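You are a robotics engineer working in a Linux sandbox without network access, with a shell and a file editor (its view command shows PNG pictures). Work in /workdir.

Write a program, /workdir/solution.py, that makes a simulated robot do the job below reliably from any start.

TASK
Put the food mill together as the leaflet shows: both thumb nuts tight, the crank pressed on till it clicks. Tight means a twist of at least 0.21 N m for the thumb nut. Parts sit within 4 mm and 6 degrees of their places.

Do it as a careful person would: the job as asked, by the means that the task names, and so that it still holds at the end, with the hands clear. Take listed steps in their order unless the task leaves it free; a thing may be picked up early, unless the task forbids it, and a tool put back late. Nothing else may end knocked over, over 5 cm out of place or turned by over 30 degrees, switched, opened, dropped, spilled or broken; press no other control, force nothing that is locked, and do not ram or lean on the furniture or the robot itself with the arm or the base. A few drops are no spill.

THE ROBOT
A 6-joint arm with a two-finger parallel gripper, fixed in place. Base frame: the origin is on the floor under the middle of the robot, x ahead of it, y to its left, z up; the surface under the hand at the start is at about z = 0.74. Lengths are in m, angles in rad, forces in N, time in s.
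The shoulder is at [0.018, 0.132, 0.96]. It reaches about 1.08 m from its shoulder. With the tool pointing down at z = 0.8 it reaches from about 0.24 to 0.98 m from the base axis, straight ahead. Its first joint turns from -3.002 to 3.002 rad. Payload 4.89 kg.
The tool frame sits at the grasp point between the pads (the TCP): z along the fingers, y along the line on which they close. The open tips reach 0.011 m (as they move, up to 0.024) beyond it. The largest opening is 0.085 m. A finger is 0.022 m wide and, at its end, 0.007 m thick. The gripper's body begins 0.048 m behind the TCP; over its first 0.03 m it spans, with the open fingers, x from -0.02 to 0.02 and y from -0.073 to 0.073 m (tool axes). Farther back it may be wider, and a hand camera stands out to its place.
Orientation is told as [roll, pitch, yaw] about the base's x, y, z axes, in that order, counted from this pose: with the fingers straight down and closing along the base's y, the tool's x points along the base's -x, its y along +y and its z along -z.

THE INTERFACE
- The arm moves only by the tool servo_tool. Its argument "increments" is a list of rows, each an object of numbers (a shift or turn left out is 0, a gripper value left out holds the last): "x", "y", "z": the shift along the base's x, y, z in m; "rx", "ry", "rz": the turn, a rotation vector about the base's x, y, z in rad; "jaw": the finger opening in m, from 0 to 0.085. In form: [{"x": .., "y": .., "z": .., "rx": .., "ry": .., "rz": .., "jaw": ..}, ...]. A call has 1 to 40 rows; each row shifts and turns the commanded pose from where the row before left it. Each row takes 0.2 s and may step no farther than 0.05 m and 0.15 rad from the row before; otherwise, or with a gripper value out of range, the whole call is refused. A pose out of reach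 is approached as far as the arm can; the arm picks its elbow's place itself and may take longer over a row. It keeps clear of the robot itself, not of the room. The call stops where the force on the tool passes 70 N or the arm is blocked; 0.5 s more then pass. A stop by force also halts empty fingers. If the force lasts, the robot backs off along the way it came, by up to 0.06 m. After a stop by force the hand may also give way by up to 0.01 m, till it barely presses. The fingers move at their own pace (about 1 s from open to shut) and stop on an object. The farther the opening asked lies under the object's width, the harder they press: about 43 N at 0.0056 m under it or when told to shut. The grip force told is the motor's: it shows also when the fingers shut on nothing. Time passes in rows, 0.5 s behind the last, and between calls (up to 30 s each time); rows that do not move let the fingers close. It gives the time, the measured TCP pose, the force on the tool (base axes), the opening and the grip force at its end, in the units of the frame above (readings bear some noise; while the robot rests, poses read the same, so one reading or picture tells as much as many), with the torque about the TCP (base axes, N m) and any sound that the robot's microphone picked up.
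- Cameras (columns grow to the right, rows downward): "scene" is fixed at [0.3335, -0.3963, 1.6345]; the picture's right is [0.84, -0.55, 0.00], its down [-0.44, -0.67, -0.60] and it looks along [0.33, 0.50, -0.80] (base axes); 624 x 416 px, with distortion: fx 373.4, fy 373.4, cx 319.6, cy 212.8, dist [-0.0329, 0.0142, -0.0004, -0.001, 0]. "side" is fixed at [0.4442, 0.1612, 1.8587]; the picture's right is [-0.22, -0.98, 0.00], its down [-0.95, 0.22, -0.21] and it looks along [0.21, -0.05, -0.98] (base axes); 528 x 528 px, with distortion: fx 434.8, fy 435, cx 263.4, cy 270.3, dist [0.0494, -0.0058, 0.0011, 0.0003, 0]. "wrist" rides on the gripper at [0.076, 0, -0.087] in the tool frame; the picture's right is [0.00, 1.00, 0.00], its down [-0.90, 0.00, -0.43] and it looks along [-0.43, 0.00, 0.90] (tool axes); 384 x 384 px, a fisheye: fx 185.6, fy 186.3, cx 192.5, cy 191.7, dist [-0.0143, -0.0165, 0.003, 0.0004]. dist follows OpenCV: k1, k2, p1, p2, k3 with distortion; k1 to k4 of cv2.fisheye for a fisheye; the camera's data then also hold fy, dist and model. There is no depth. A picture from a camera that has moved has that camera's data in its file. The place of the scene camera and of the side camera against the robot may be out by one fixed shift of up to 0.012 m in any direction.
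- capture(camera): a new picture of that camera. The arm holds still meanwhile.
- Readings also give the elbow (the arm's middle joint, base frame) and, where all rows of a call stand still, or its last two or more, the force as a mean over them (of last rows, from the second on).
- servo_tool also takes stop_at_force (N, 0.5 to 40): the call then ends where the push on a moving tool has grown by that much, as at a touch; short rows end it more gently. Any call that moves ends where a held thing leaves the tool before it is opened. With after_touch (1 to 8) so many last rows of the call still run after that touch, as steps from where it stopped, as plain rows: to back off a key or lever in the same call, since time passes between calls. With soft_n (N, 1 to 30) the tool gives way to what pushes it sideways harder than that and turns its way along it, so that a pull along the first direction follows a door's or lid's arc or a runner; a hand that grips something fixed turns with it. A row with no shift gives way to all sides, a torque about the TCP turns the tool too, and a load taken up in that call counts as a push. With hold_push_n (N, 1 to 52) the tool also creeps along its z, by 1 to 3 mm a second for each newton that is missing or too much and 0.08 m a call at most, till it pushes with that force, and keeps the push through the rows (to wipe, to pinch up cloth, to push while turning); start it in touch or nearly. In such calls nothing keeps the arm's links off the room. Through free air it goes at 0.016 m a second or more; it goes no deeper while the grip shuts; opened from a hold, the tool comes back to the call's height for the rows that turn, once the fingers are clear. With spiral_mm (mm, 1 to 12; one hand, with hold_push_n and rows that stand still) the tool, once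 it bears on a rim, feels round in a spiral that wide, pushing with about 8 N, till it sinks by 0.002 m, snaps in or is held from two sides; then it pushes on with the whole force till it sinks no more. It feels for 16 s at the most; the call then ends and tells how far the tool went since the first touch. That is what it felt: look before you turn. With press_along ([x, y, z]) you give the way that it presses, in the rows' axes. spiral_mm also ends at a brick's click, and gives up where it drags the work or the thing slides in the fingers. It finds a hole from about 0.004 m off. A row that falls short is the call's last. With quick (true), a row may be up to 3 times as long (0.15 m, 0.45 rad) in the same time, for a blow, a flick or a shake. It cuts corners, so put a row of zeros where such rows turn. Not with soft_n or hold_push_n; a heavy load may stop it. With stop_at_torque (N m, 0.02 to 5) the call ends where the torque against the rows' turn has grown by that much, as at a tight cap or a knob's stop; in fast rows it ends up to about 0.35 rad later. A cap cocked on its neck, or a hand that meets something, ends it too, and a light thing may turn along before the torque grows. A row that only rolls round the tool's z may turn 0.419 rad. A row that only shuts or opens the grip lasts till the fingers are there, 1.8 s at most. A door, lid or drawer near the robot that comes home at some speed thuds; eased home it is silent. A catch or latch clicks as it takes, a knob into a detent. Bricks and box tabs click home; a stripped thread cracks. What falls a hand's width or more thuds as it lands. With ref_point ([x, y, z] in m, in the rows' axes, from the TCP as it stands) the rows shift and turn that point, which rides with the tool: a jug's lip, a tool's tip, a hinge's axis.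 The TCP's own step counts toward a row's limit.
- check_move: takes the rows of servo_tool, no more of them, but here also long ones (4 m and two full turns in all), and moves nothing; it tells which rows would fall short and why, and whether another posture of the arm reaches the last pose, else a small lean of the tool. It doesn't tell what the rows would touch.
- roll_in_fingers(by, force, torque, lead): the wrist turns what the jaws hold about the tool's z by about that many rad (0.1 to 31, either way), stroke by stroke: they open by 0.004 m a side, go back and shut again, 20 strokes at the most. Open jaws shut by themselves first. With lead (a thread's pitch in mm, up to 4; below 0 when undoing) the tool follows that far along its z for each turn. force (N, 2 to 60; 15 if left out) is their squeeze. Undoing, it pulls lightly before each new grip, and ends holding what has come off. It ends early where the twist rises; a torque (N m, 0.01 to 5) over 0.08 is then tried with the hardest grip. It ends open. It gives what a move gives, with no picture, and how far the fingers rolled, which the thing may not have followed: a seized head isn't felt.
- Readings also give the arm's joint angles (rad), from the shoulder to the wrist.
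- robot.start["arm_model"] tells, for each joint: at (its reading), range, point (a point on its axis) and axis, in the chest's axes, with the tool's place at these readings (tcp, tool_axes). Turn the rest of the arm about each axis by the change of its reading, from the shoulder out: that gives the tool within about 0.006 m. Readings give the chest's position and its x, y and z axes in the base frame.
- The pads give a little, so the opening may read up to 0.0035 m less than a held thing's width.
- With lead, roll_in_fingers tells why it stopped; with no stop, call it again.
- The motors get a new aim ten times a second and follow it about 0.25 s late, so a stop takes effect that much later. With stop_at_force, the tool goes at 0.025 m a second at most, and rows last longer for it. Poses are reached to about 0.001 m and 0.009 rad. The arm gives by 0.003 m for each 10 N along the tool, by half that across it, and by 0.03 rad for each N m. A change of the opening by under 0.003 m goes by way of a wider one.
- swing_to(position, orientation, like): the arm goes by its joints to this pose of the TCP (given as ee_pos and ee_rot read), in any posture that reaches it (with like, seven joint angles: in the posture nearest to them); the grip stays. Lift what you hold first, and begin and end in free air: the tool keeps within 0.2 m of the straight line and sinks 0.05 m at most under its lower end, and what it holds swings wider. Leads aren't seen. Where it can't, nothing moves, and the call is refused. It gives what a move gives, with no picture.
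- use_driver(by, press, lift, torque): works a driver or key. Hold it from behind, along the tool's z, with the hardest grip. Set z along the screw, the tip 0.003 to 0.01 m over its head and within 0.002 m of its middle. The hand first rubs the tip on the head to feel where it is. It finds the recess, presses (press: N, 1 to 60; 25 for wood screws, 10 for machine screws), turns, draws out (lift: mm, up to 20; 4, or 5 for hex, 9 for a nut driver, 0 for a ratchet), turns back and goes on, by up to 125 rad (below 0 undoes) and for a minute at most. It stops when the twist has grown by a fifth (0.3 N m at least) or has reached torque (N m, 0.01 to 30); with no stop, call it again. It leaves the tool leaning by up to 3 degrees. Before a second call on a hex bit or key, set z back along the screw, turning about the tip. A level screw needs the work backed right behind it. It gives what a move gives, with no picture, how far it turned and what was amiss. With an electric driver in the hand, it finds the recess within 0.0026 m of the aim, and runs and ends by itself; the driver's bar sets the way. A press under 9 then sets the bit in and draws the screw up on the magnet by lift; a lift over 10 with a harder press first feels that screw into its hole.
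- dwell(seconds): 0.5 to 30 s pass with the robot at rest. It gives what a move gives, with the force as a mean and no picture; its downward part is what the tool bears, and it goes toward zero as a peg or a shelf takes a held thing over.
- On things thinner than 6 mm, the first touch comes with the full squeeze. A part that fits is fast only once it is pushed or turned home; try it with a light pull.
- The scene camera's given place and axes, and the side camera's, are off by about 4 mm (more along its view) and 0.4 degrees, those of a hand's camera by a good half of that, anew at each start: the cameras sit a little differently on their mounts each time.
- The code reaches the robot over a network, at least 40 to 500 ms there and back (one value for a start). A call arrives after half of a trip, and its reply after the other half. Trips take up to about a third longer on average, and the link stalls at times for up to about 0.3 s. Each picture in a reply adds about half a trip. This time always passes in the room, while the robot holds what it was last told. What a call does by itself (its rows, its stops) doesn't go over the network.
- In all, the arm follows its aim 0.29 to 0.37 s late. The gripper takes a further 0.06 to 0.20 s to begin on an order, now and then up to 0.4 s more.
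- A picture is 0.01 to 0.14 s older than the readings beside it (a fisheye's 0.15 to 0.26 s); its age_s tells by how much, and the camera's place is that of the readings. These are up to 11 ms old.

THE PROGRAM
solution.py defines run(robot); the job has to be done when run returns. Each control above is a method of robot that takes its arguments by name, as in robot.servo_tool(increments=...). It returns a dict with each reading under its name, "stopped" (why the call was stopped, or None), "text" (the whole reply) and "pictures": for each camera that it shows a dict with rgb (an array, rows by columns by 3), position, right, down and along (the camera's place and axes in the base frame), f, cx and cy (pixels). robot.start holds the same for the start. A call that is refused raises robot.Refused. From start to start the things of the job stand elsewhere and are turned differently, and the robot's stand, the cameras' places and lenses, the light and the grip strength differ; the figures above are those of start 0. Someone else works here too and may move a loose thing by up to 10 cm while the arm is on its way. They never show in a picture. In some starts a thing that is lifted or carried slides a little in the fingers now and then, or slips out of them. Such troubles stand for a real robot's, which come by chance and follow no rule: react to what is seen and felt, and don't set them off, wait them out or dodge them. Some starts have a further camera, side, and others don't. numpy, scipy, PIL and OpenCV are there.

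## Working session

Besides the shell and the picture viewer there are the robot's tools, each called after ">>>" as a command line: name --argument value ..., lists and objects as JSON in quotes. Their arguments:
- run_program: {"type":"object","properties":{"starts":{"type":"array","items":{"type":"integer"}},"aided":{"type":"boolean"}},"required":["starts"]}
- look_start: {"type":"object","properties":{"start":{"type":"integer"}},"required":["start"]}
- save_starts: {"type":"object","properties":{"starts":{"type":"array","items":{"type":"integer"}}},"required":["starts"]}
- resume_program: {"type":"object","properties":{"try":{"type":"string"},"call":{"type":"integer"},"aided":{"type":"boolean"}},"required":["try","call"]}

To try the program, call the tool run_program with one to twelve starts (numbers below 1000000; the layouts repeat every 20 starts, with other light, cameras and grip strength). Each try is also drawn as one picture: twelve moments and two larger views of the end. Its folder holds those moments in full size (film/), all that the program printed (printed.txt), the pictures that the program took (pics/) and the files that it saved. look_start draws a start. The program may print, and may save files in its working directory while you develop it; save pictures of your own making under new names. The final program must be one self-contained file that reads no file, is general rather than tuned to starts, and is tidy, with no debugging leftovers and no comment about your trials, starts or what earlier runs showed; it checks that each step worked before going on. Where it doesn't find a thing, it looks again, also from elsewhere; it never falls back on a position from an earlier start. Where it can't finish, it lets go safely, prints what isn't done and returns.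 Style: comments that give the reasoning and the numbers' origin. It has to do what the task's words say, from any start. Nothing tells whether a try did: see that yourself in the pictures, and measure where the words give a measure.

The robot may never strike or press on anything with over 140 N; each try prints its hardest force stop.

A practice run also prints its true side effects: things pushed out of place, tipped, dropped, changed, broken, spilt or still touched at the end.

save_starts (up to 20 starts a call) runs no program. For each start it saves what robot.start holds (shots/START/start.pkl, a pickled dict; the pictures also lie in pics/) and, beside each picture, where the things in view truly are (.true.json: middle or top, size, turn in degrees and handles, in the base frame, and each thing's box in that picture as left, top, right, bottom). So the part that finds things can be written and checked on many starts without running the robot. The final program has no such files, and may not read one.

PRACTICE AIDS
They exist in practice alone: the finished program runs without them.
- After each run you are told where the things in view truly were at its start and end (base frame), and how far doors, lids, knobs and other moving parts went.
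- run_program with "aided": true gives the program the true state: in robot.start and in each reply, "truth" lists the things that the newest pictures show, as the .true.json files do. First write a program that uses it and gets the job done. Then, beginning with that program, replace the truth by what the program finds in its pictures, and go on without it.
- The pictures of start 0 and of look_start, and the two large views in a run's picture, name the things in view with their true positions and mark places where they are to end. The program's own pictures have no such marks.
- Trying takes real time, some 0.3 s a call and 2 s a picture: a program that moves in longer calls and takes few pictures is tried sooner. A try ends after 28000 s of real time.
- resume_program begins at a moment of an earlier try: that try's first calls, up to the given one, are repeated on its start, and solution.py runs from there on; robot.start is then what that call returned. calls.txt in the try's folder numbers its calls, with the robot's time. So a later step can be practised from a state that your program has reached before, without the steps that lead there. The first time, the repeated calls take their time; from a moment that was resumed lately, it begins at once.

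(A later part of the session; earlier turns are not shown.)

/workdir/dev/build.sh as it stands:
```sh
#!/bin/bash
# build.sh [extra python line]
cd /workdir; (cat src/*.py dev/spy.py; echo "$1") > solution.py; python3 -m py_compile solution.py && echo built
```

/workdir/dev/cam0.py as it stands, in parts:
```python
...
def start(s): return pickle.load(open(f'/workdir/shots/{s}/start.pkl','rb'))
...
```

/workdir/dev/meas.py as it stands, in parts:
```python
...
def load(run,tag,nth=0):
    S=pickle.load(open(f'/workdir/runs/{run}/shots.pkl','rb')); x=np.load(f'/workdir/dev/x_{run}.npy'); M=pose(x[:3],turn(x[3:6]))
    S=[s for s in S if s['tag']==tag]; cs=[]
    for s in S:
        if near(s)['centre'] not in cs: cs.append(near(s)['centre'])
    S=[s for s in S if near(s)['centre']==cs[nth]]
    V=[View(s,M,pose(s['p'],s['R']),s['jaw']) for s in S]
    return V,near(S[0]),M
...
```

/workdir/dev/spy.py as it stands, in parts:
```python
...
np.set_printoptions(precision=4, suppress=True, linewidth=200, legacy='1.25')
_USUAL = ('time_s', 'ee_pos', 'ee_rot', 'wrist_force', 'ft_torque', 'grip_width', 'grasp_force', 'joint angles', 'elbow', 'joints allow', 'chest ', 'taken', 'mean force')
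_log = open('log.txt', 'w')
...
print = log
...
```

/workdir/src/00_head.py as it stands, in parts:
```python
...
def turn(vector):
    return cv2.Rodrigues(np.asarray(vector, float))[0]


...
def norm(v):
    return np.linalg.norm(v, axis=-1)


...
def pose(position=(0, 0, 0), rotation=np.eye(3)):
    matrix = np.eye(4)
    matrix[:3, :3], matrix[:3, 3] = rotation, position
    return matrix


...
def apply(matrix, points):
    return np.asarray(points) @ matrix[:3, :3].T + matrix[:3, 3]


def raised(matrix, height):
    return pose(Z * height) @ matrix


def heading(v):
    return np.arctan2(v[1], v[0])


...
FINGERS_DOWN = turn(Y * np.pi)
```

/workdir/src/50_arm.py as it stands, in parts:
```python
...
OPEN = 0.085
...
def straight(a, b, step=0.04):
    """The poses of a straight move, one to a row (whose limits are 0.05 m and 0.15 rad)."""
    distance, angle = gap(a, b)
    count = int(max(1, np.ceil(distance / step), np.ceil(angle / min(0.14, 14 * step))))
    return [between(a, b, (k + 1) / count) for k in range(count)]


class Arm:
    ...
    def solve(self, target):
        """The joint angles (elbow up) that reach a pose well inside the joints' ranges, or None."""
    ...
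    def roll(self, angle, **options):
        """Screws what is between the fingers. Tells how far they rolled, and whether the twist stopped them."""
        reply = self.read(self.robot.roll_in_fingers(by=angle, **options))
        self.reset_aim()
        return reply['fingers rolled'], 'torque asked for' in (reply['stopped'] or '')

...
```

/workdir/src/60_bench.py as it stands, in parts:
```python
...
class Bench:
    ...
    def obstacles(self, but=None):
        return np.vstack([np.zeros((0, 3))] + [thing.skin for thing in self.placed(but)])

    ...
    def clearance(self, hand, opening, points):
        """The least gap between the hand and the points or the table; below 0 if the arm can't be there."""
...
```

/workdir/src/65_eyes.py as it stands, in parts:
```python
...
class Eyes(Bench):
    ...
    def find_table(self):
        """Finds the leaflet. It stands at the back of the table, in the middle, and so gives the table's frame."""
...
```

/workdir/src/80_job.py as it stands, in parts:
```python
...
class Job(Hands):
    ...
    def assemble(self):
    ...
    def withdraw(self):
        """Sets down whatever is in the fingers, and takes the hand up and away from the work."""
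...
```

```bash
cd /workdir/dev; cat > t3.py <<'E'
from env import *
import env, cam0
GT=pickle.load(open('gt.pkl','rb'))
class Fake:
    class Refused(Exception): pass
    def __init__(s,k): s.start=cam0.start(k); s.rows=0
    def reply(s,**more):
        a=s.job.arm; q=a.solve(a.aim); j=list(s.start['joint angles'])
        for i,v in zip(a.joints,a.angles if q is None else q): j[i]=v
        return dict({'ee_pos':a.aim[:3,3],'ee_rot':Rotation.from_matrix(a.aim[:3,:3]@FINGERS_DOWN.T).as_euler('xyz'),'joint angles':j,'wrist_force':[0,0,0],'ft_torque':[0,0,0],'grip_width':s.w,'text':'heard: snap','stopped':None},**more)
    def servo_tool(s,increments,**kw):
        for r in increments:
            assert norm([r.get(k,0) for k in 'xyz'])<=.05 and norm([r.get(k,0) for k in ('rx','ry','rz')])<=.15
            if 'jaw' in r: s.w=r['jaw'] or s.job.grasp.width
        s.rows+=len(increments); return s.reply()
    def roll_in_fingers(s,**kw): return s.reply(**{'fingers rolled':0,'stopped':'torque asked for'})
class Dry(Job):
    def look(s): return type('V',(),{})()
    def regard(s): pass
    def recheck(s,*a): pass
    def sight_mill(s,*a): pass
    def find_near(s,*a): return True
    def inspect(s,part,seat,proud): s.views_round(part.centre,part.shape.radius); part.at=raised(part.at,apply(s.mill.at,seat.middle)[2]-part.at[2,3])
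    def views_round(s,c,r,yaw=0):
        s.seen=[]; v=super().views_round(c,r,yaw); d=[norm(apply(h,(.076,0,-.087))-c) for h in s.seen]
        if len(d)<3 or max(d)>0.25+r/2: OUT.append(f'views{np.round(d,2)}')
        return v
    def route(s,target):
        p=super().route(target); s.seen.append(target); pts=s.obstacles()
        rows=[h for a,b in zip(p,p[1:]) for h in straight(a,b,.02)]
        c=[s.clearance(h,s.arm.opening,pts) for h in rows]
        if min(c)<0.004: OUT.append(f'ROUTE({min(c):.3f} at {np.argmin(c)}/{len(c)})')
        return p
env.note=lambda *a: a[0]=='  grasp' and OUT.append(f'[{a[1]:.1f} {a[3]}]'); env.dump=lambda b:''
env.print=lambda m: OUT.append(m.replace('The ','').replace(' is on.',';'))
for k in eval(sys.argv[1]):
    OUT=[]; t=time.time(); r=Fake(k); r.w=OPEN; j=r.job=Dry(r); j.seen=[]; j.find_table()
    for t_,g in zip([j.mill]+j.parts,GT[k]): t_.at=g[1]
    j.mill.at=pose((*j.mill.at[:2,3],.74),turn(Z*heading(j.mill.at[:3,0])))
    j.take_stock=lambda *a:None; j.survey=None
    try: j.assemble(); j.withdraw()
    except Setback as e: OUT.append(str(e))
    print(k,' '.join(OUT)[:600],r.rows,round(time.time()-t),flush=True)
E
export OMP_NUM_THREADS=1 OPENBLAS_NUM_THREADS=1; (python3 t3.py "range(0,10)" > /tmp/a.txt 2>&1 &) ; python3 t3.py "range(10,20)" > /tmp/b.txt 2>&1; sleep 20; cat /tmp/a.txt /tmp/b.txt
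```

```text
0 [2.5 12] bowl; [2.9 17] hopper; [4.8 2] sieve disc; [2.0 12] rotor; [3.0 1] bridge bar; [5.9 5] thumb nut; [3.9 1] thumb nut; [4.3 2] crank; 1136 43
1 [2.7 10] bowl; [2.9 18] hopper; [4.8 0] sieve disc; [1.8 0] rotor; [3.5 8] bridge bar; [7.4 15] thumb nut; [4.0 0] thumb nut; [6.2 4] crank; 1126 46
2 [2.7 12] bowl; [2.9 17] hopper; [4.9 9] sieve disc; [1.8 1] rotor; [3.3 3] bridge bar; [4.8 1] thumb nut; [4.0 1] thumb nut; [3.7 26] crank; 1087 48
3 [2.8 13] bowl; [2.8 18] hopper; [4.7 1] sieve disc; [1.8 0] rotor; [3.4 2] bridge bar; [inf None] [inf None] [inf None] Setback: the thumb nut cannot be gripped as it lies. [inf None] [inf None] [inf None] Setback: the thumb nut cannot be gripped as it lies. [inf None] [inf None] [inf None] Setback: the thumb nut cannot be gripped as it lies. [inf None] [inf None] [inf None] Setback: the thumb nut cannot be gripped as it lies. [inf None] [inf None] [inf None] Setback: the thumb nut cannot be gripped as it lies. [inf None] [inf None] [inf None] Setback: the thumb nut cannot be gripped as it lie 919 50
4 [2.6 13] bowl; [2.7 12] hopper; [4.8 0] sieve disc; [4.6 18] rotor; [3.2 2] bridge bar; [4.1 1] thumb nut; [3.9 1] thumb nut; [3.5 16] crank; 1144 48
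5 [2.9 15] bowl; [2.8 18] hopper; [4.7 0] sieve disc; [1.8 0] rotor; [3.4 2] bridge bar; [4.0 0] thumb nut; [4.0 1] thumb nut; [4.9 15] crank; 1121 53
6 [2.4 11] bowl; [2.8 18] hopper; [5.0 7] sieve disc; [1.8 0] rotor; [3.0 2] bridge bar; [4.0 1] thumb nut; [4.0 2] thumb nut; [inf None] [inf None] [inf None] Setback: the crank cannot be gripped as it lies. [inf None] [inf None] [inf None] Setback: the crank cannot be gripped as it lies. [inf None] [inf None] [inf None] Setback: the crank cannot be gripped as it lies. [inf None] [inf None] [inf None] Setback: the crank cannot be gripped as it lies. [inf None] [inf None] [inf None] Setback: the crank cannot be gripped as it lies. [inf None] [inf None] [inf None] Setback: the crank cannot be gri 1196 61
7 [2.5 13] bowl; [2.8 17] hopper; [4.9 9] sieve disc; [1.8 0] rotor; [3.1 3] bridge bar; [4.0 1] thumb nut; [4.2 1] thumb nut; [6.7 20] crank; 1100 46
8 [2.5 13] bowl; [2.8 17] hopper; [4.9 8] sieve disc; [2.0 12] rotor; [3.0 1] bridge bar; [6.3 4] thumb nut; [3.9 0] thumb nut; [4.1 1] crank; 1069 44
9 [2.8 13] bowl; [2.8 17] hopper; [4.7 0] sieve disc; [1.8 0] rotor; [3.6 10] bridge bar; [4.0 1] thumb nut; [4.0 1] thumb nut; [4.9 1] crank; 1105 45
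10 [2.5 17] bowl; [2.7 18] hopper; [5.0 11] sieve disc; [1.8 0] rotor; [3.0 3] bridge bar; [inf None] [inf None] [inf None] Setback: the thumb nut cannot be gripped as it lies. [inf None] [inf None] [inf None] Setback: the thumb nut cannot be gripped as it lies. [inf None] [inf None] [inf None] Setback: the thumb nut cannot be gripped as it lies. [inf None] [inf None] [inf None] Setback: the thumb nut cannot be gripped as it lies. [inf None] [inf None] [inf None] Setback: the thumb nut cannot be gripped as it lies. [inf None] [inf None] [inf None] Setback: the thumb nut cannot be gripped as it li 883 51
11 [2.4 11] bowl; [2.7 18] hopper; [4.8 9] sieve disc; [1.8 1] rotor; [3.1 3] bridge bar; [4.6 15] thumb nut; [4.0 1] thumb nut; [3.6 25] crank; 1091 43
12 [2.5 12] bowl; [2.6 18] hopper; [4.8 1] sieve disc; [1.8 0] rotor; [3.1 1] bridge bar; [7.1 2] thumb nut; [5.4 1] thumb nut; [2.8 0] crank; 1104 45
13 [2.4 11] bowl; [2.9 17] hopper; [4.7 1] sieve disc; [1.8 1] rotor; [3.0 1] bridge bar; [7.9 6] thumb nut; [6.4 1] thumb nut; [3.4 25] crank; 1100 41
14 [2.8 13] bowl; [2.8 17] hopper; [4.7 0] sieve disc; [1.8 1] rotor; [3.5 2] bridge bar; [4.0 1] thumb nut; [4.2 1] thumb nut; [3.7 16] crank; 1133 53
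15 [2.4 11] bowl; [2.8 18] hopper; [4.9 9] sieve disc; [1.8 0] rotor; [3.0 2] bridge bar; [4.0 1] thumb nut; [7.1 2] thumb nut; [5.3 9] crank; 1087 45
16 ROUTE(-1.000 at 0/46) [2.4 11] bowl; [2.9 18] hopper; [4.8 1] sieve disc; [1.8 1] rotor; [3.0 2] bridge bar; [3.9 1] thumb nut; [5.0 2] thumb nut; [3.1 16] crank; 1093 49
17 [2.4 13] bowl; [2.8 17] hopper; [4.9 10] sieve disc; [1.8 0] rotor; [3.0 2] bridge bar; [inf None] [inf None] [inf None] Setback: the thumb nut cannot be gripped as it lies. [inf None] [inf None] [inf None] Setback: the thumb nut cannot be gripped as it lies. [inf None] [inf None] [inf None] Setback: the thumb nut cannot be gripped as it lies. [inf None] [inf None] [inf None] Setback: the thumb nut cannot be gripped as it lies. [inf None] [inf None] [inf None] Setback: the thumb nut cannot be gripped as it lies. [inf None] [inf None] [inf None] Setback: the thumb nut cannot be gripped as it li 911 50
18 [2.5 13] bowl; [2.9 17] hopper; [5.2 11] sieve disc; [1.8 0] rotor; [3.1 4] bridge bar; [4.0 2] thumb nut; [inf None] [inf None] [inf None] Setback: the thumb nut cannot be gripped as it lies. [inf None] [inf None] [inf None] Setback: the thumb nut cannot be gripped as it lies. [inf None] [inf None] [inf None] Setback: the thumb nut cannot be gripped as it lies. [inf None] [inf None] [inf None] Setback: the thumb nut cannot be gripped as it lies. [inf None] [inf None] [inf None] Setback: the thumb nut cannot be gripped as it lies. [inf None] [inf None] [inf None] Setback: the thumb nut cannot  1074 50
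19 [2.5 11] bowl; [2.7 17] hopper; [4.7 0] sieve disc; [1.8 1] rotor; [3.0 2] bridge bar; [5.4 1] thumb nut; [4.8 0] thumb nut; [3.1 16] crank; 1082 42
```

```bash
cd /workdir; wc -l src/* dev/*.py dev/build.sh; cat src/00_head.py src/10_shape.py src/20_parts.py
```

```text
    82 src/00_head.py
   170 src/10_shape.py
   147 src/20_parts.py
   315 src/30_view.py
   161 src/50_arm.py
   142 src/60_bench.py
   173 src/65_eyes.py
   164 src/70_hands.py
   284 src/80_job.py
    34 dev/ba.py
    43 dev/base0.py
    57 dev/cam0.py
    18 dev/common.py
    14 dev/e1.py
    16 dev/e2.py
    27 dev/e3.py
    23 dev/e4.py
    22 dev/e5.py
    14 dev/e6.py
   117 dev/e7.py
    38 dev/e8.py
    14 dev/e9.py
    28 dev/env.py
    10 dev/f1.py
     9 dev/f2.py
    11 dev/f3.py
    31 dev/gt.py
    10 dev/m1.py
    10 dev/m2.py
    17 dev/m3.py
    82 dev/meas.py
    68 dev/pb.py
    10 dev/pb2.py
    46 dev/pb3.py
    51 dev/spy.py
    20 dev/t1.py
    12 dev/t2.py
    43 dev/t3.py
     3 dev/build.sh
  2536 total
"""Puts the food mill together in the leaflet's order.

Every part has a small solid model. It is found by matching the model's outline
and colours in pictures of the hand camera, gripped, measured again in the
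fingers, set in its place by touch, and then checked by sight and by feel.

Poses are 4 x 4 matrices in the base frame. Units are m, rad, N and s, except
in the models, which are drawn in mm.
"""
import itertools

import cv2
import numpy as np
from scipy import ndimage
from scipy.spatial import cKDTree
from scipy.spatial.transform import Rotation

MM = 0.001
DEG = np.pi / 180
X, Y, Z = np.eye(3)


# ---------------------------------------------------------------- geometry

def turn(vector):
    return cv2.Rodrigues(np.asarray(vector, float))[0]


def turn_vector(rotation):
    return Rotation.from_matrix(rotation).as_rotvec()


def unit(v):
    v = np.asarray(v, float)
    return v / (np.linalg.norm(v, axis=-1, keepdims=True) + 1e-12)


def norm(v):
    return np.linalg.norm(v, axis=-1)


def angle_between(a, b):
    return np.arctan2(norm(np.cross(a, b)), np.dot(a, b))


def swing(a, b):
    """The shortest rotation that takes direction a to direction b."""
    return turn(unit(np.cross(a, b)) * angle_between(a, b))


def pose(position=(0, 0, 0), rotation=np.eye(3)):
    matrix = np.eye(4)
    matrix[:3, :3], matrix[:3, 3] = rotation, position
    return matrix


def spin(vector):
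    return pose(rotation=turn(vector))


def inverse(matrix):
    return pose(-matrix[:3, :3].T @ matrix[:3, 3], matrix[:3, :3].T)


def apply(matrix, points):
    return np.asarray(points) @ matrix[:3, :3].T + matrix[:3, 3]


def raised(matrix, height):
    return pose(Z * height) @ matrix


def heading(v):
    return np.arctan2(v[1], v[0])


def tilt_of(matrix):
    return angle_between(matrix[:3, 2], Z)


FINGERS_DOWN = turn(Y * np.pi)


# ------------------------------------------------------------------ models

STEEL, BLACK, RED, CREAM, WOOD, ANY = range(6)
SKETCH_EDGES, SKETCH_SPOTS = 48, 16


def lathe(profile, paint, sides=32, x=0.0, y=0.0):
    """A turned piece; (radius, height) runs anticlockwise round its section."""
    angles = (np.arange(sides) + 0.5) * 2 * np.pi / sides
    rings = [np.c_[x + r * np.cos(angles), y + r * np.sin(angles), np.full(sides, z)]
             for r, z in profile]
    return np.array(rings), paint


def cylinder(radius, low, high, paint, **where):
    return lathe([(0, low), (radius, low), (radius, high), (0, high)], paint, **where)


def hole(radius, low, high, paint, x):
    """The two edges of a drilled hole; the plate round it stays solid."""
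    lip = radius + 0.01
    return lathe([(lip, high), (radius, high), (radius, low), (lip, low)], paint, 16, x)


def block(xs, ys, zs, paint):
    corners = np.array([(xs[0], ys[0]), (xs[1], ys[0]), (xs[1], ys[1]), (xs[0], ys[1])], float)
    middle = np.tile(corners.mean(0), (4, 1))
    layers = [(middle, zs[0]), (corners, zs[0]), (corners, zs[1]), (middle, zs[1])]
    return np.array([np.c_[ring, np.full(4, z)] for ring, z in layers]), paint


def spread(weights, count):
    """Picks count items evenly by weight; gives their indices and the fraction into each."""
    total = np.cumsum(weights)
    marks = (np.arange(count) + 0.5) / count * total[-1]
    index = np.searchsorted(total, marks)
    return index, 1 - (total[index] - marks) / weights[index]


class Shape:
    """A solid of pieces, each a stack of closed rings, that tells how it looks from a point."""

    def __init__(self, pieces):
        self.pieces = pieces
        quads, paints, edges, sides = [], [], [], []
        for rings, paint in pieces:
            ring = rings * MM
            ahead = np.roll(ring, -1, 1)
            quad = np.stack([ring[:-1], ahead[:-1], ahead[1:], ring[1:]], 2)
            face = len(paints) + np.arange(quad.shape[0] * quad.shape[1]).reshape(quad.shape[:2])
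            quads.append(quad.reshape(-1, 4, 3))
            paints += [paint] * face.size
            edges += [np.stack([ring[1:-1], ahead[1:-1]], 2), np.stack([ring[:-1], ring[1:]], 2)]
            sides += [np.stack([face[:-1], face[1:]], 2), np.stack([np.roll(face, 1, 1), face], 2)]
        quads = np.concatenate(quads)
        self.edges = np.concatenate([e.reshape(-1, 2, 3) for e in edges])
        self.sides = np.concatenate([s.reshape(-1, 2) for s in sides])
        self.middles = quads.mean(1)
        self.normals = unit(np.cross(quads[:, 2] - quads[:, 0], quads[:, 3] - quads[:, 1]))
        self.sharp = self.normals[self.sides].prod(1).sum(1) < np.cos(55 * DEG)

        triangles = np.concatenate([quads[:, [0, 1, 2]], quads[:, [0, 2, 3]]])
        area = norm(np.cross(triangles[:, 1] - triangles[:, 0], triangles[:, 2] - triangles[:, 0])) / 2
        self.triangles = triangles[area > 3e-8]
        # About one point to each 3 mm square: fine enough for clearances of a few mm.
        index, _ = spread(area, int(np.clip(area.sum() / (3 * MM) ** 2, 400, 9000)))
        shares = np.random.default_rng(0).dirichlet(np.ones(3), len(index))
        self.skin = np.einsum('nk,nkd->nd', shares, triangles[index])
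        self.skin_normals = self.normals[index % len(quads)]
        self.skin_paints = np.array(paints)[index % len(quads)]

        self.corners = np.unique(quads.reshape(-1, 3).round(5), axis=0)
        self.centre = (self.corners.min(0) + self.corners.max(0)) / 2
        self.radius = norm(self.corners - self.centre).max()
        self.sketches = {}

    def unhidden(self, points, eye):
        """Which points no face covers. A face must be 0.8 mm nearer, so that none hides its own edge."""
        a, b, c = np.moveaxis(self.triangles - eye, 1, 0)
        duals = np.stack([np.cross(b, c), np.cross(c, a), np.cross(a, b)])
        volume = (a * duals[0]).sum(1)
        front = volume < -1e-13
        duals = (duals[:, front] / volume[front, None]).astype(np.float32)
        rays = (points - eye - 0.8 * MM * unit(points - eye)).astype(np.float32)
        u, v, w = duals @ rays.T
        return ~((np.minimum(np.minimum(u, v), w) > -1e-4) & (u + v + w > 1)).any(0)

    def outline(self, eye, count):
        """Points and directions on the silhouette and the sharp edges that show from eye."""
        facing = (((eye - self.middles) * self.normals).sum(1) > 0)[self.sides]
        edges = self.edges[(facing[:, 0] != facing[:, 1]) | (self.sharp & facing.any(1))]
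        along = edges[:, 1] - edges[:, 0]
        rays = edges.mean(1) - eye
        index, share = spread(norm(np.cross(along, rays)) / norm(rays) ** 2, count)
        points = edges[index, 0] + share[:, None] * along[index]
        shown = self.unhidden(points, eye)
        return points[shown], unit(along[index[shown]])

    def surface(self, eye, count):
        """Points that show from eye, with their paints."""
        frontal = (unit(eye - self.skin) * self.skin_normals).sum(1)
        index, _ = spread(np.maximum(frontal - 0.2, 0), count)
        index = index[self.unhidden(self.skin[index], eye)]
        return self.skin[index], self.skin_paints[index]

    def sketch(self, direction):
        """A coarse look from a direction of whole numbers: rows of point, edge direction, paint."""
        if direction not in self.sketches:
            eye = self.centre + max(0.27, 2 * self.radius) * unit(np.add(direction, (0.01, 0.02, 0.03)))
            points, along = self.outline(eye, 2 * SKETCH_EDGES)
            spots, paints = self.surface(eye, 2 * SKETCH_SPOTS)
            edges = np.c_[points, along, np.zeros(len(points))]
            spots = np.c_[spots, np.zeros_like(spots), paints]
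            self.sketches[direction] = np.vstack([edges[spread(np.ones(len(edges)), SKETCH_EDGES)[0]],
                                                  spots[spread(np.ones(len(spots)), SKETCH_SPOTS)[0]]])
        return self.sketches[direction]


def joined(placed):
    """One shape out of (shape, pose) pairs."""
    return Shape([(apply(at, rings * MM) / MM, paint)
                  for shape, at in placed for rings, paint in shape.pieces])


def tip_reach(opening):
    """How far the finger tips lie beyond the TCP.

    They swing on links 57.5 mm long, which gives the stated 11 mm open and 24 mm shut.
    """
    return np.sqrt(0.0575 ** 2 - (opening / 2 - 0.0057) ** 2) - 0.033


def hand_boxes(opening):
    """The hand as boxes (low and high corner, tool frame): the two pads come first."""
    half, tip = opening / 2, tip_reach(opening)
    finger = np.array([
        [(-0.011, half, tip - 0.038), (0.011, half + 0.0075, tip)],                  # pad
        [(-0.008, half + 0.007, tip - 0.04), (0.008, half + 0.0135, tip - 0.005)],   # its backing
        [(-0.019, half + 0.002, tip - 0.06), (0.019, half + 0.018, tip - 0.038)],    # knuckle
        [(-0.014, half + 0.012, tip - 0.075), (0.014, half + 0.034, tip - 0.043)],   # outer link
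        [(-0.02, half / 2 + 0.002, -0.08), (0.02, half / 2 + 0.022, tip - 0.055)],   # inner link
        [(-0.014, 0.02, -0.095), (0.014, 0.062 + 0.26 * half, tip - 0.07)]])         # drive link
    body = np.array([
        [(-0.021, -0.04, -0.09), (0.021, 0.04, -0.063)],      # palm
        [(-0.041, -0.041, -0.3), (0.041, 0.041, -0.09)],      # flange and wrist
        [(-0.063, -0.017, -0.135), (-0.03, 0.017, -0.088)],   # box opposite the camera
        [(0.03, -0.017, -0.135), (0.1, 0.017, -0.079)]])      # camera and its bracket
    pairs = np.stack([finger, np.sort(finger * (1, -1, 1), axis=1)], 1).reshape(-1, 2, 3)
    return np.concatenate([pairs, body])


class PadEdges:
    """The edges of the pads' dark facings, 1 mm thick, that the hand camera sees (tool frame)."""

    def __init__(self, opening):
        corners = np.array([(-11, 0, -25), (-11, 0, 0), (-11, 0, 0), (11, 0, 0), (11, 1, 0), (11, 1, -30)]) * MM
        corners += (0, opening / 2 + 0.2 * MM, tip_reach(opening) - 0.7 * MM)
        self.edges = np.vstack([corners, corners * (1, -1, 1)]).reshape(-1, 2, 3)

    def outline(self, _eye, count):
        along = self.edges[:, 1] - self.edges[:, 0]
        index, share = spread(norm(along), count)
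        return self.edges[index, 0] + (0.1 + 0.8 * share[:, None]) * along[index], unit(along[index])


def box_corners(boxes):
    picks = np.array(list(itertools.product((0, 1), repeat=3)))
    return boxes[:, picks, np.arange(3)]


# The sizes are measured on close pictures of the parts. Rounded edges are drawn
# sharp, half a millimetre inside, which is where they show. Each origin is the
# middle of the part's underside.
POST_X, STUD_TOP, RING_TOP, BOSS_TOP, SHAFT_TOP, EAR_HEIGHT, HUB_TOP = 90, 166, 17.5, 18, 99, 61, 22.8


def stand_pieces():
    pieces = [block((-114.5, 114.5), (-74.6, 74.6), (2, 13), RED),
              lathe([(42.4, 14), (42.4, RING_TOP), (38.5, RING_TOP), (38.5, 14), (38.49, 14)], RED, 48)]
    for x in (-POST_X, POST_X):
        pieces += [lathe([(13.6, 13), (8.9, 26), (8.9, 130), (0, 130)], RED, 24, x),
                   lathe([(3.9, 130), (3.9, 164.5), (2.4, STUD_TOP), (0, STUD_TOP)], STEEL, 16, x)]
    return pieces


def bowl_pieces():
    return [lathe([(0, 0), (34.1, 0), (36.5, 7.5), (43.3, 12), (50.6, 17.7), (55.3, 24.2), (58.3, 36),
                   (60.5, 47), (62.4, 50.4), (58.4, 51.7), (56.5, 46), (54.6, 36), (52, 25),
                   (41, 14), (30, 8), (0, 8)], CREAM, 40)]


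def hopper_pieces():
    pieces = [lathe([(40.1, 3), (40.1, 0), (49.7, 0), (49.7, 11.3), (66.6, 64.8), (66.4, 65.4), (65.8, 65.8),
                     (65.1, 65.8), (64.3, 65.4), (63.9, 64.8), (47.5, 11.3), (47.5, 3.9), (40.1, 3.9), (40.1, 3)],
                    ANY, 48)]
    for side in (-1, 1):
        pieces += [block(sorted((side * 66, side * 104.5)), (-13.6, 13.6), (EAR_HEIGHT, 65.2), STEEL),
                   hole(5.2, EAR_HEIGHT, 65.2, STEEL, side * POST_X)]
    return pieces


def disc_pieces():
    return [cylinder(44.5, 0, 2.8, STEEL, sides=48),
            lathe([(10.01, 2.8), (10, 2.8), (10, BOSS_TOP), (4.5, BOSS_TOP), (4.5, 2.8)], BLACK, 24)]


def rotor_pieces():
    pieces = [lathe([(0, 0), (4, 0), (4, 13), (11.8, 13), (11.8, 26), (5, 26), (5, 97.2),
                     (3.4, SHAFT_TOP), (0, SHAFT_TOP)], STEEL, 24)]
    for start in (0, 180):
        # A blade climbs 22.8 mm over 150 degrees; its end rings shrink to a point to close it.
        shares = np.r_[0, np.linspace(0, 1, 6), 1]
        rings = np.array([[turn(Z * (start + 150 * s) * DEG) @ (r, 0, 0.8 + 22.8 * s + h)
                           for r, h in ((12, 0), (12, 1.5), (41.1, 1.5), (41.1, 0))] for s in shares])
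        rings[0], rings[-1] = rings[0].mean(0), rings[-1].mean(0)
        pieces.append((rings, STEEL))
    return pieces


def bar_pieces():
    return [block((-104.6, 104.6), (-13.6, 13.6), (0.5, 9.7), RED), hole(6.1, 0.5, 9.7, RED, 0),
            hole(5, 0.5, 9.7, RED, -POST_X), hole(5, 0.5, 9.7, RED, POST_X)]


def nut_pieces():
    return [lathe([(4.7, 5), (14.1, 5), (14.1, 17), (4.7, 17), (4.7, 5)], BLACK, 10),
            lathe([(4.7, 5), (4.7, 0), (9.5, 0), (9.5, 5)], BLACK, 10)]


def crank_pieces():
    return [lathe([(5.5, 15), (5.5, 0), (10.9, 0), (10.9, HUB_TOP), (0, HUB_TOP)], STEEL, 24),
            block((8, 65.4), (-6.3, 6.3), (17, 20.9), STEEL),
            lathe([(7.2, 20.9), (11.9, 45), (10.7, 51.5), (8.7, 55.4), (0, 55.8)], WOOD, 24, 58)]


def leaflet_pieces():
    """A card 420 mm wide that leans back by 28 degrees, to a height of 265 mm."""
    rings, paint = block((0, 1.5), (-210, 210), (0, 300), CREAM)
    return [(rings @ turn(Y * 28 * DEG).T, paint)]


class Grasp:
    """A way to hold a part: where the finger tips end (mm), where they point and along what they close."""

    def __init__(self, tips, pointing, closing, width, play, cost=0.0):
        self.width, self.opening, self.cost = width * MM, (width + 2 * play) * MM, cost
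        self.tips = np.multiply(tips, MM)
        self.hand = pose(self.tips - pointing * tip_reach(self.width),
                         np.column_stack([np.cross(closing, pointing), closing, pointing]))


def rim_grasps(radius, height, slope, width, bearings):
    """One finger inside a flaring wall and one outside, both along the wall."""
    return [Grasp(turn(Z * bearing * DEG) @ (radius, 0, height), -frame[:, 2], side * frame[:, 0], width, 11)
            for bearing in bearings for side in (-1, 1)
            for frame in [turn(Z * bearing * DEG) @ turn(Y * slope * DEG)]]


def pinch_grasps(middle, depth, width, bearings, leans, play=8, cost=0.0):
    """Across an upright piece, the tips depth beyond its middle; the hand may lean about the closing line."""
    grasps = []
    for bearing, lean in itertools.product(bearings, leans):
        closing = turn(Z * bearing * DEG) @ X
        pointing = turn(closing * lean * DEG) @ -Z
        # A leaning finger, 22 mm wide, is drawn back so that its corner goes no lower.
        short = min(11 * abs(np.sin(lean * DEG)), max(depth - 3, 0))
        grasps.append(Grasp(middle + pointing * (depth - short), pointing, closing, width, play, cost + abs(lean) / 15))
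    return grasps


def lying(*poses):
    """Rotations of a part from (lean, bearing of its low side, number of headings)."""
    return np.array([turn(Z * 2 * np.pi * k / count) @ turn(turn(Z * bearing * DEG) @ Y * lean * DEG)
                     for lean, bearing, count in poses for k in range(count)])


class Kind:
    """A kind of part: its model, how it may lie (usual, or fallen over) and how to hold it.

    rest is the lean (degrees) at which it stands on a flat table.
    """

    def __init__(self, name, pieces, usual, fallen=(), grasps=(), rest=0):
        self.name, self.shape, self.grasps, self.rest = name, Shape(pieces), grasps, rest
        self.usual, self.anyhow = lying(*usual), lying(*usual, *fallen)

    def odds(self, at):
        """A part is taken to have fallen over only where that matches clearly better."""
        return 1.0 if abs(np.arccos(self.usual[:, 2, 2]) - tilt_of(at)).min() < 15 * DEG else 0.85


LEANS = (0, -15, 15, -30, 30, -45, 45, -60, 60, -90, 90, -120, 120, -150, 150)
STAND = Kind('stand', stand_pieces(), [(0, 0, 45)])
LEAFLET = Kind('leaflet', leaflet_pieces(), [(0, 0, 144)])
BOWL = Kind('bowl', bowl_pieces(), [(0, 0, 1), (8, 0, 8), (15, 0, 15)], [(30, 0, 24)],
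            rim_grasps(55.5, 32, 12, 5.5, range(0, 360, 20)))
HOPPER = Kind('hopper', hopper_pieces(), [(0, 0, 45), (10, 0, 48), (10, 90, 48)],
              [(lean, b, 48) for lean in (25, 72) for b in (30, 90, 150)],
              # With an ear right under the camera, both ears' holes can be seen.
              [grasp for grasp in rim_grasps(58.3, 42, 17.5, 3.7, [ear + b for ear in (0, 180) for b in (-45, -35, 35, 45)])
               if grasp.hand[0, 0] * grasp.tips[0] > 0])
DISC = Kind('sieve disc', disc_pieces(), [(0, 0, 1), (10, 0, 8), (22, 0, 15)], [(156, 0, 24)],
            pinch_grasps((0, 0, 11.5), 6, 20, range(0, 360, 20), LEANS[:5]))
ROTOR = Kind('rotor', rotor_pieces(), [(0, 0, 23), (13, 60, 24), (13, 90, 25), (13, 120, 24)],
             [(lean, b, 36) for lean in (35, 112) for b in range(0, 180, 30)],
             pinch_grasps((0, 0, 80), 16, 10, range(0, 360, 20), LEANS[:9], 11))
BAR = Kind('bridge bar', bar_pieces(), [(0, 0, 45)], [(90, 90, 45), (8, 0, 72)],
           pinch_grasps((0, 0, 5), 8, 28, (-90, 90), LEANS[:5])
           + pinch_grasps((0, 0, 5), 3, 28, (-90, 90), (0,), cost=1))
NUT = Kind('thumb nut', nut_pieces(), [(0, 0, 4), (20, 0, 8), (47, 0, 12), (90, 0, 24)], [(135, 0, 20), (180, 0, 4)],
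           pinch_grasps((0, 0, 11), 7, 26.6, range(0, 360, 36), LEANS, 6))
CRANK = Kind('crank', crank_pieces(), [(3, 0, 48), (16, 0, 48), (27, 0, 48), (81, 88, 48), (81, -88, 48)],
             [(lean, b, 24) for lean in (45, 75, 105, 135, 165) for b in range(0, 360, 45)],
             pinch_grasps((0, 0, 13), 9, 22, (-90, 90), LEANS[:7], 7)
             + pinch_grasps((58, 0, 44), 7, 24, range(0, 360, 20), LEANS, 7, cost=10), rest=16)
```

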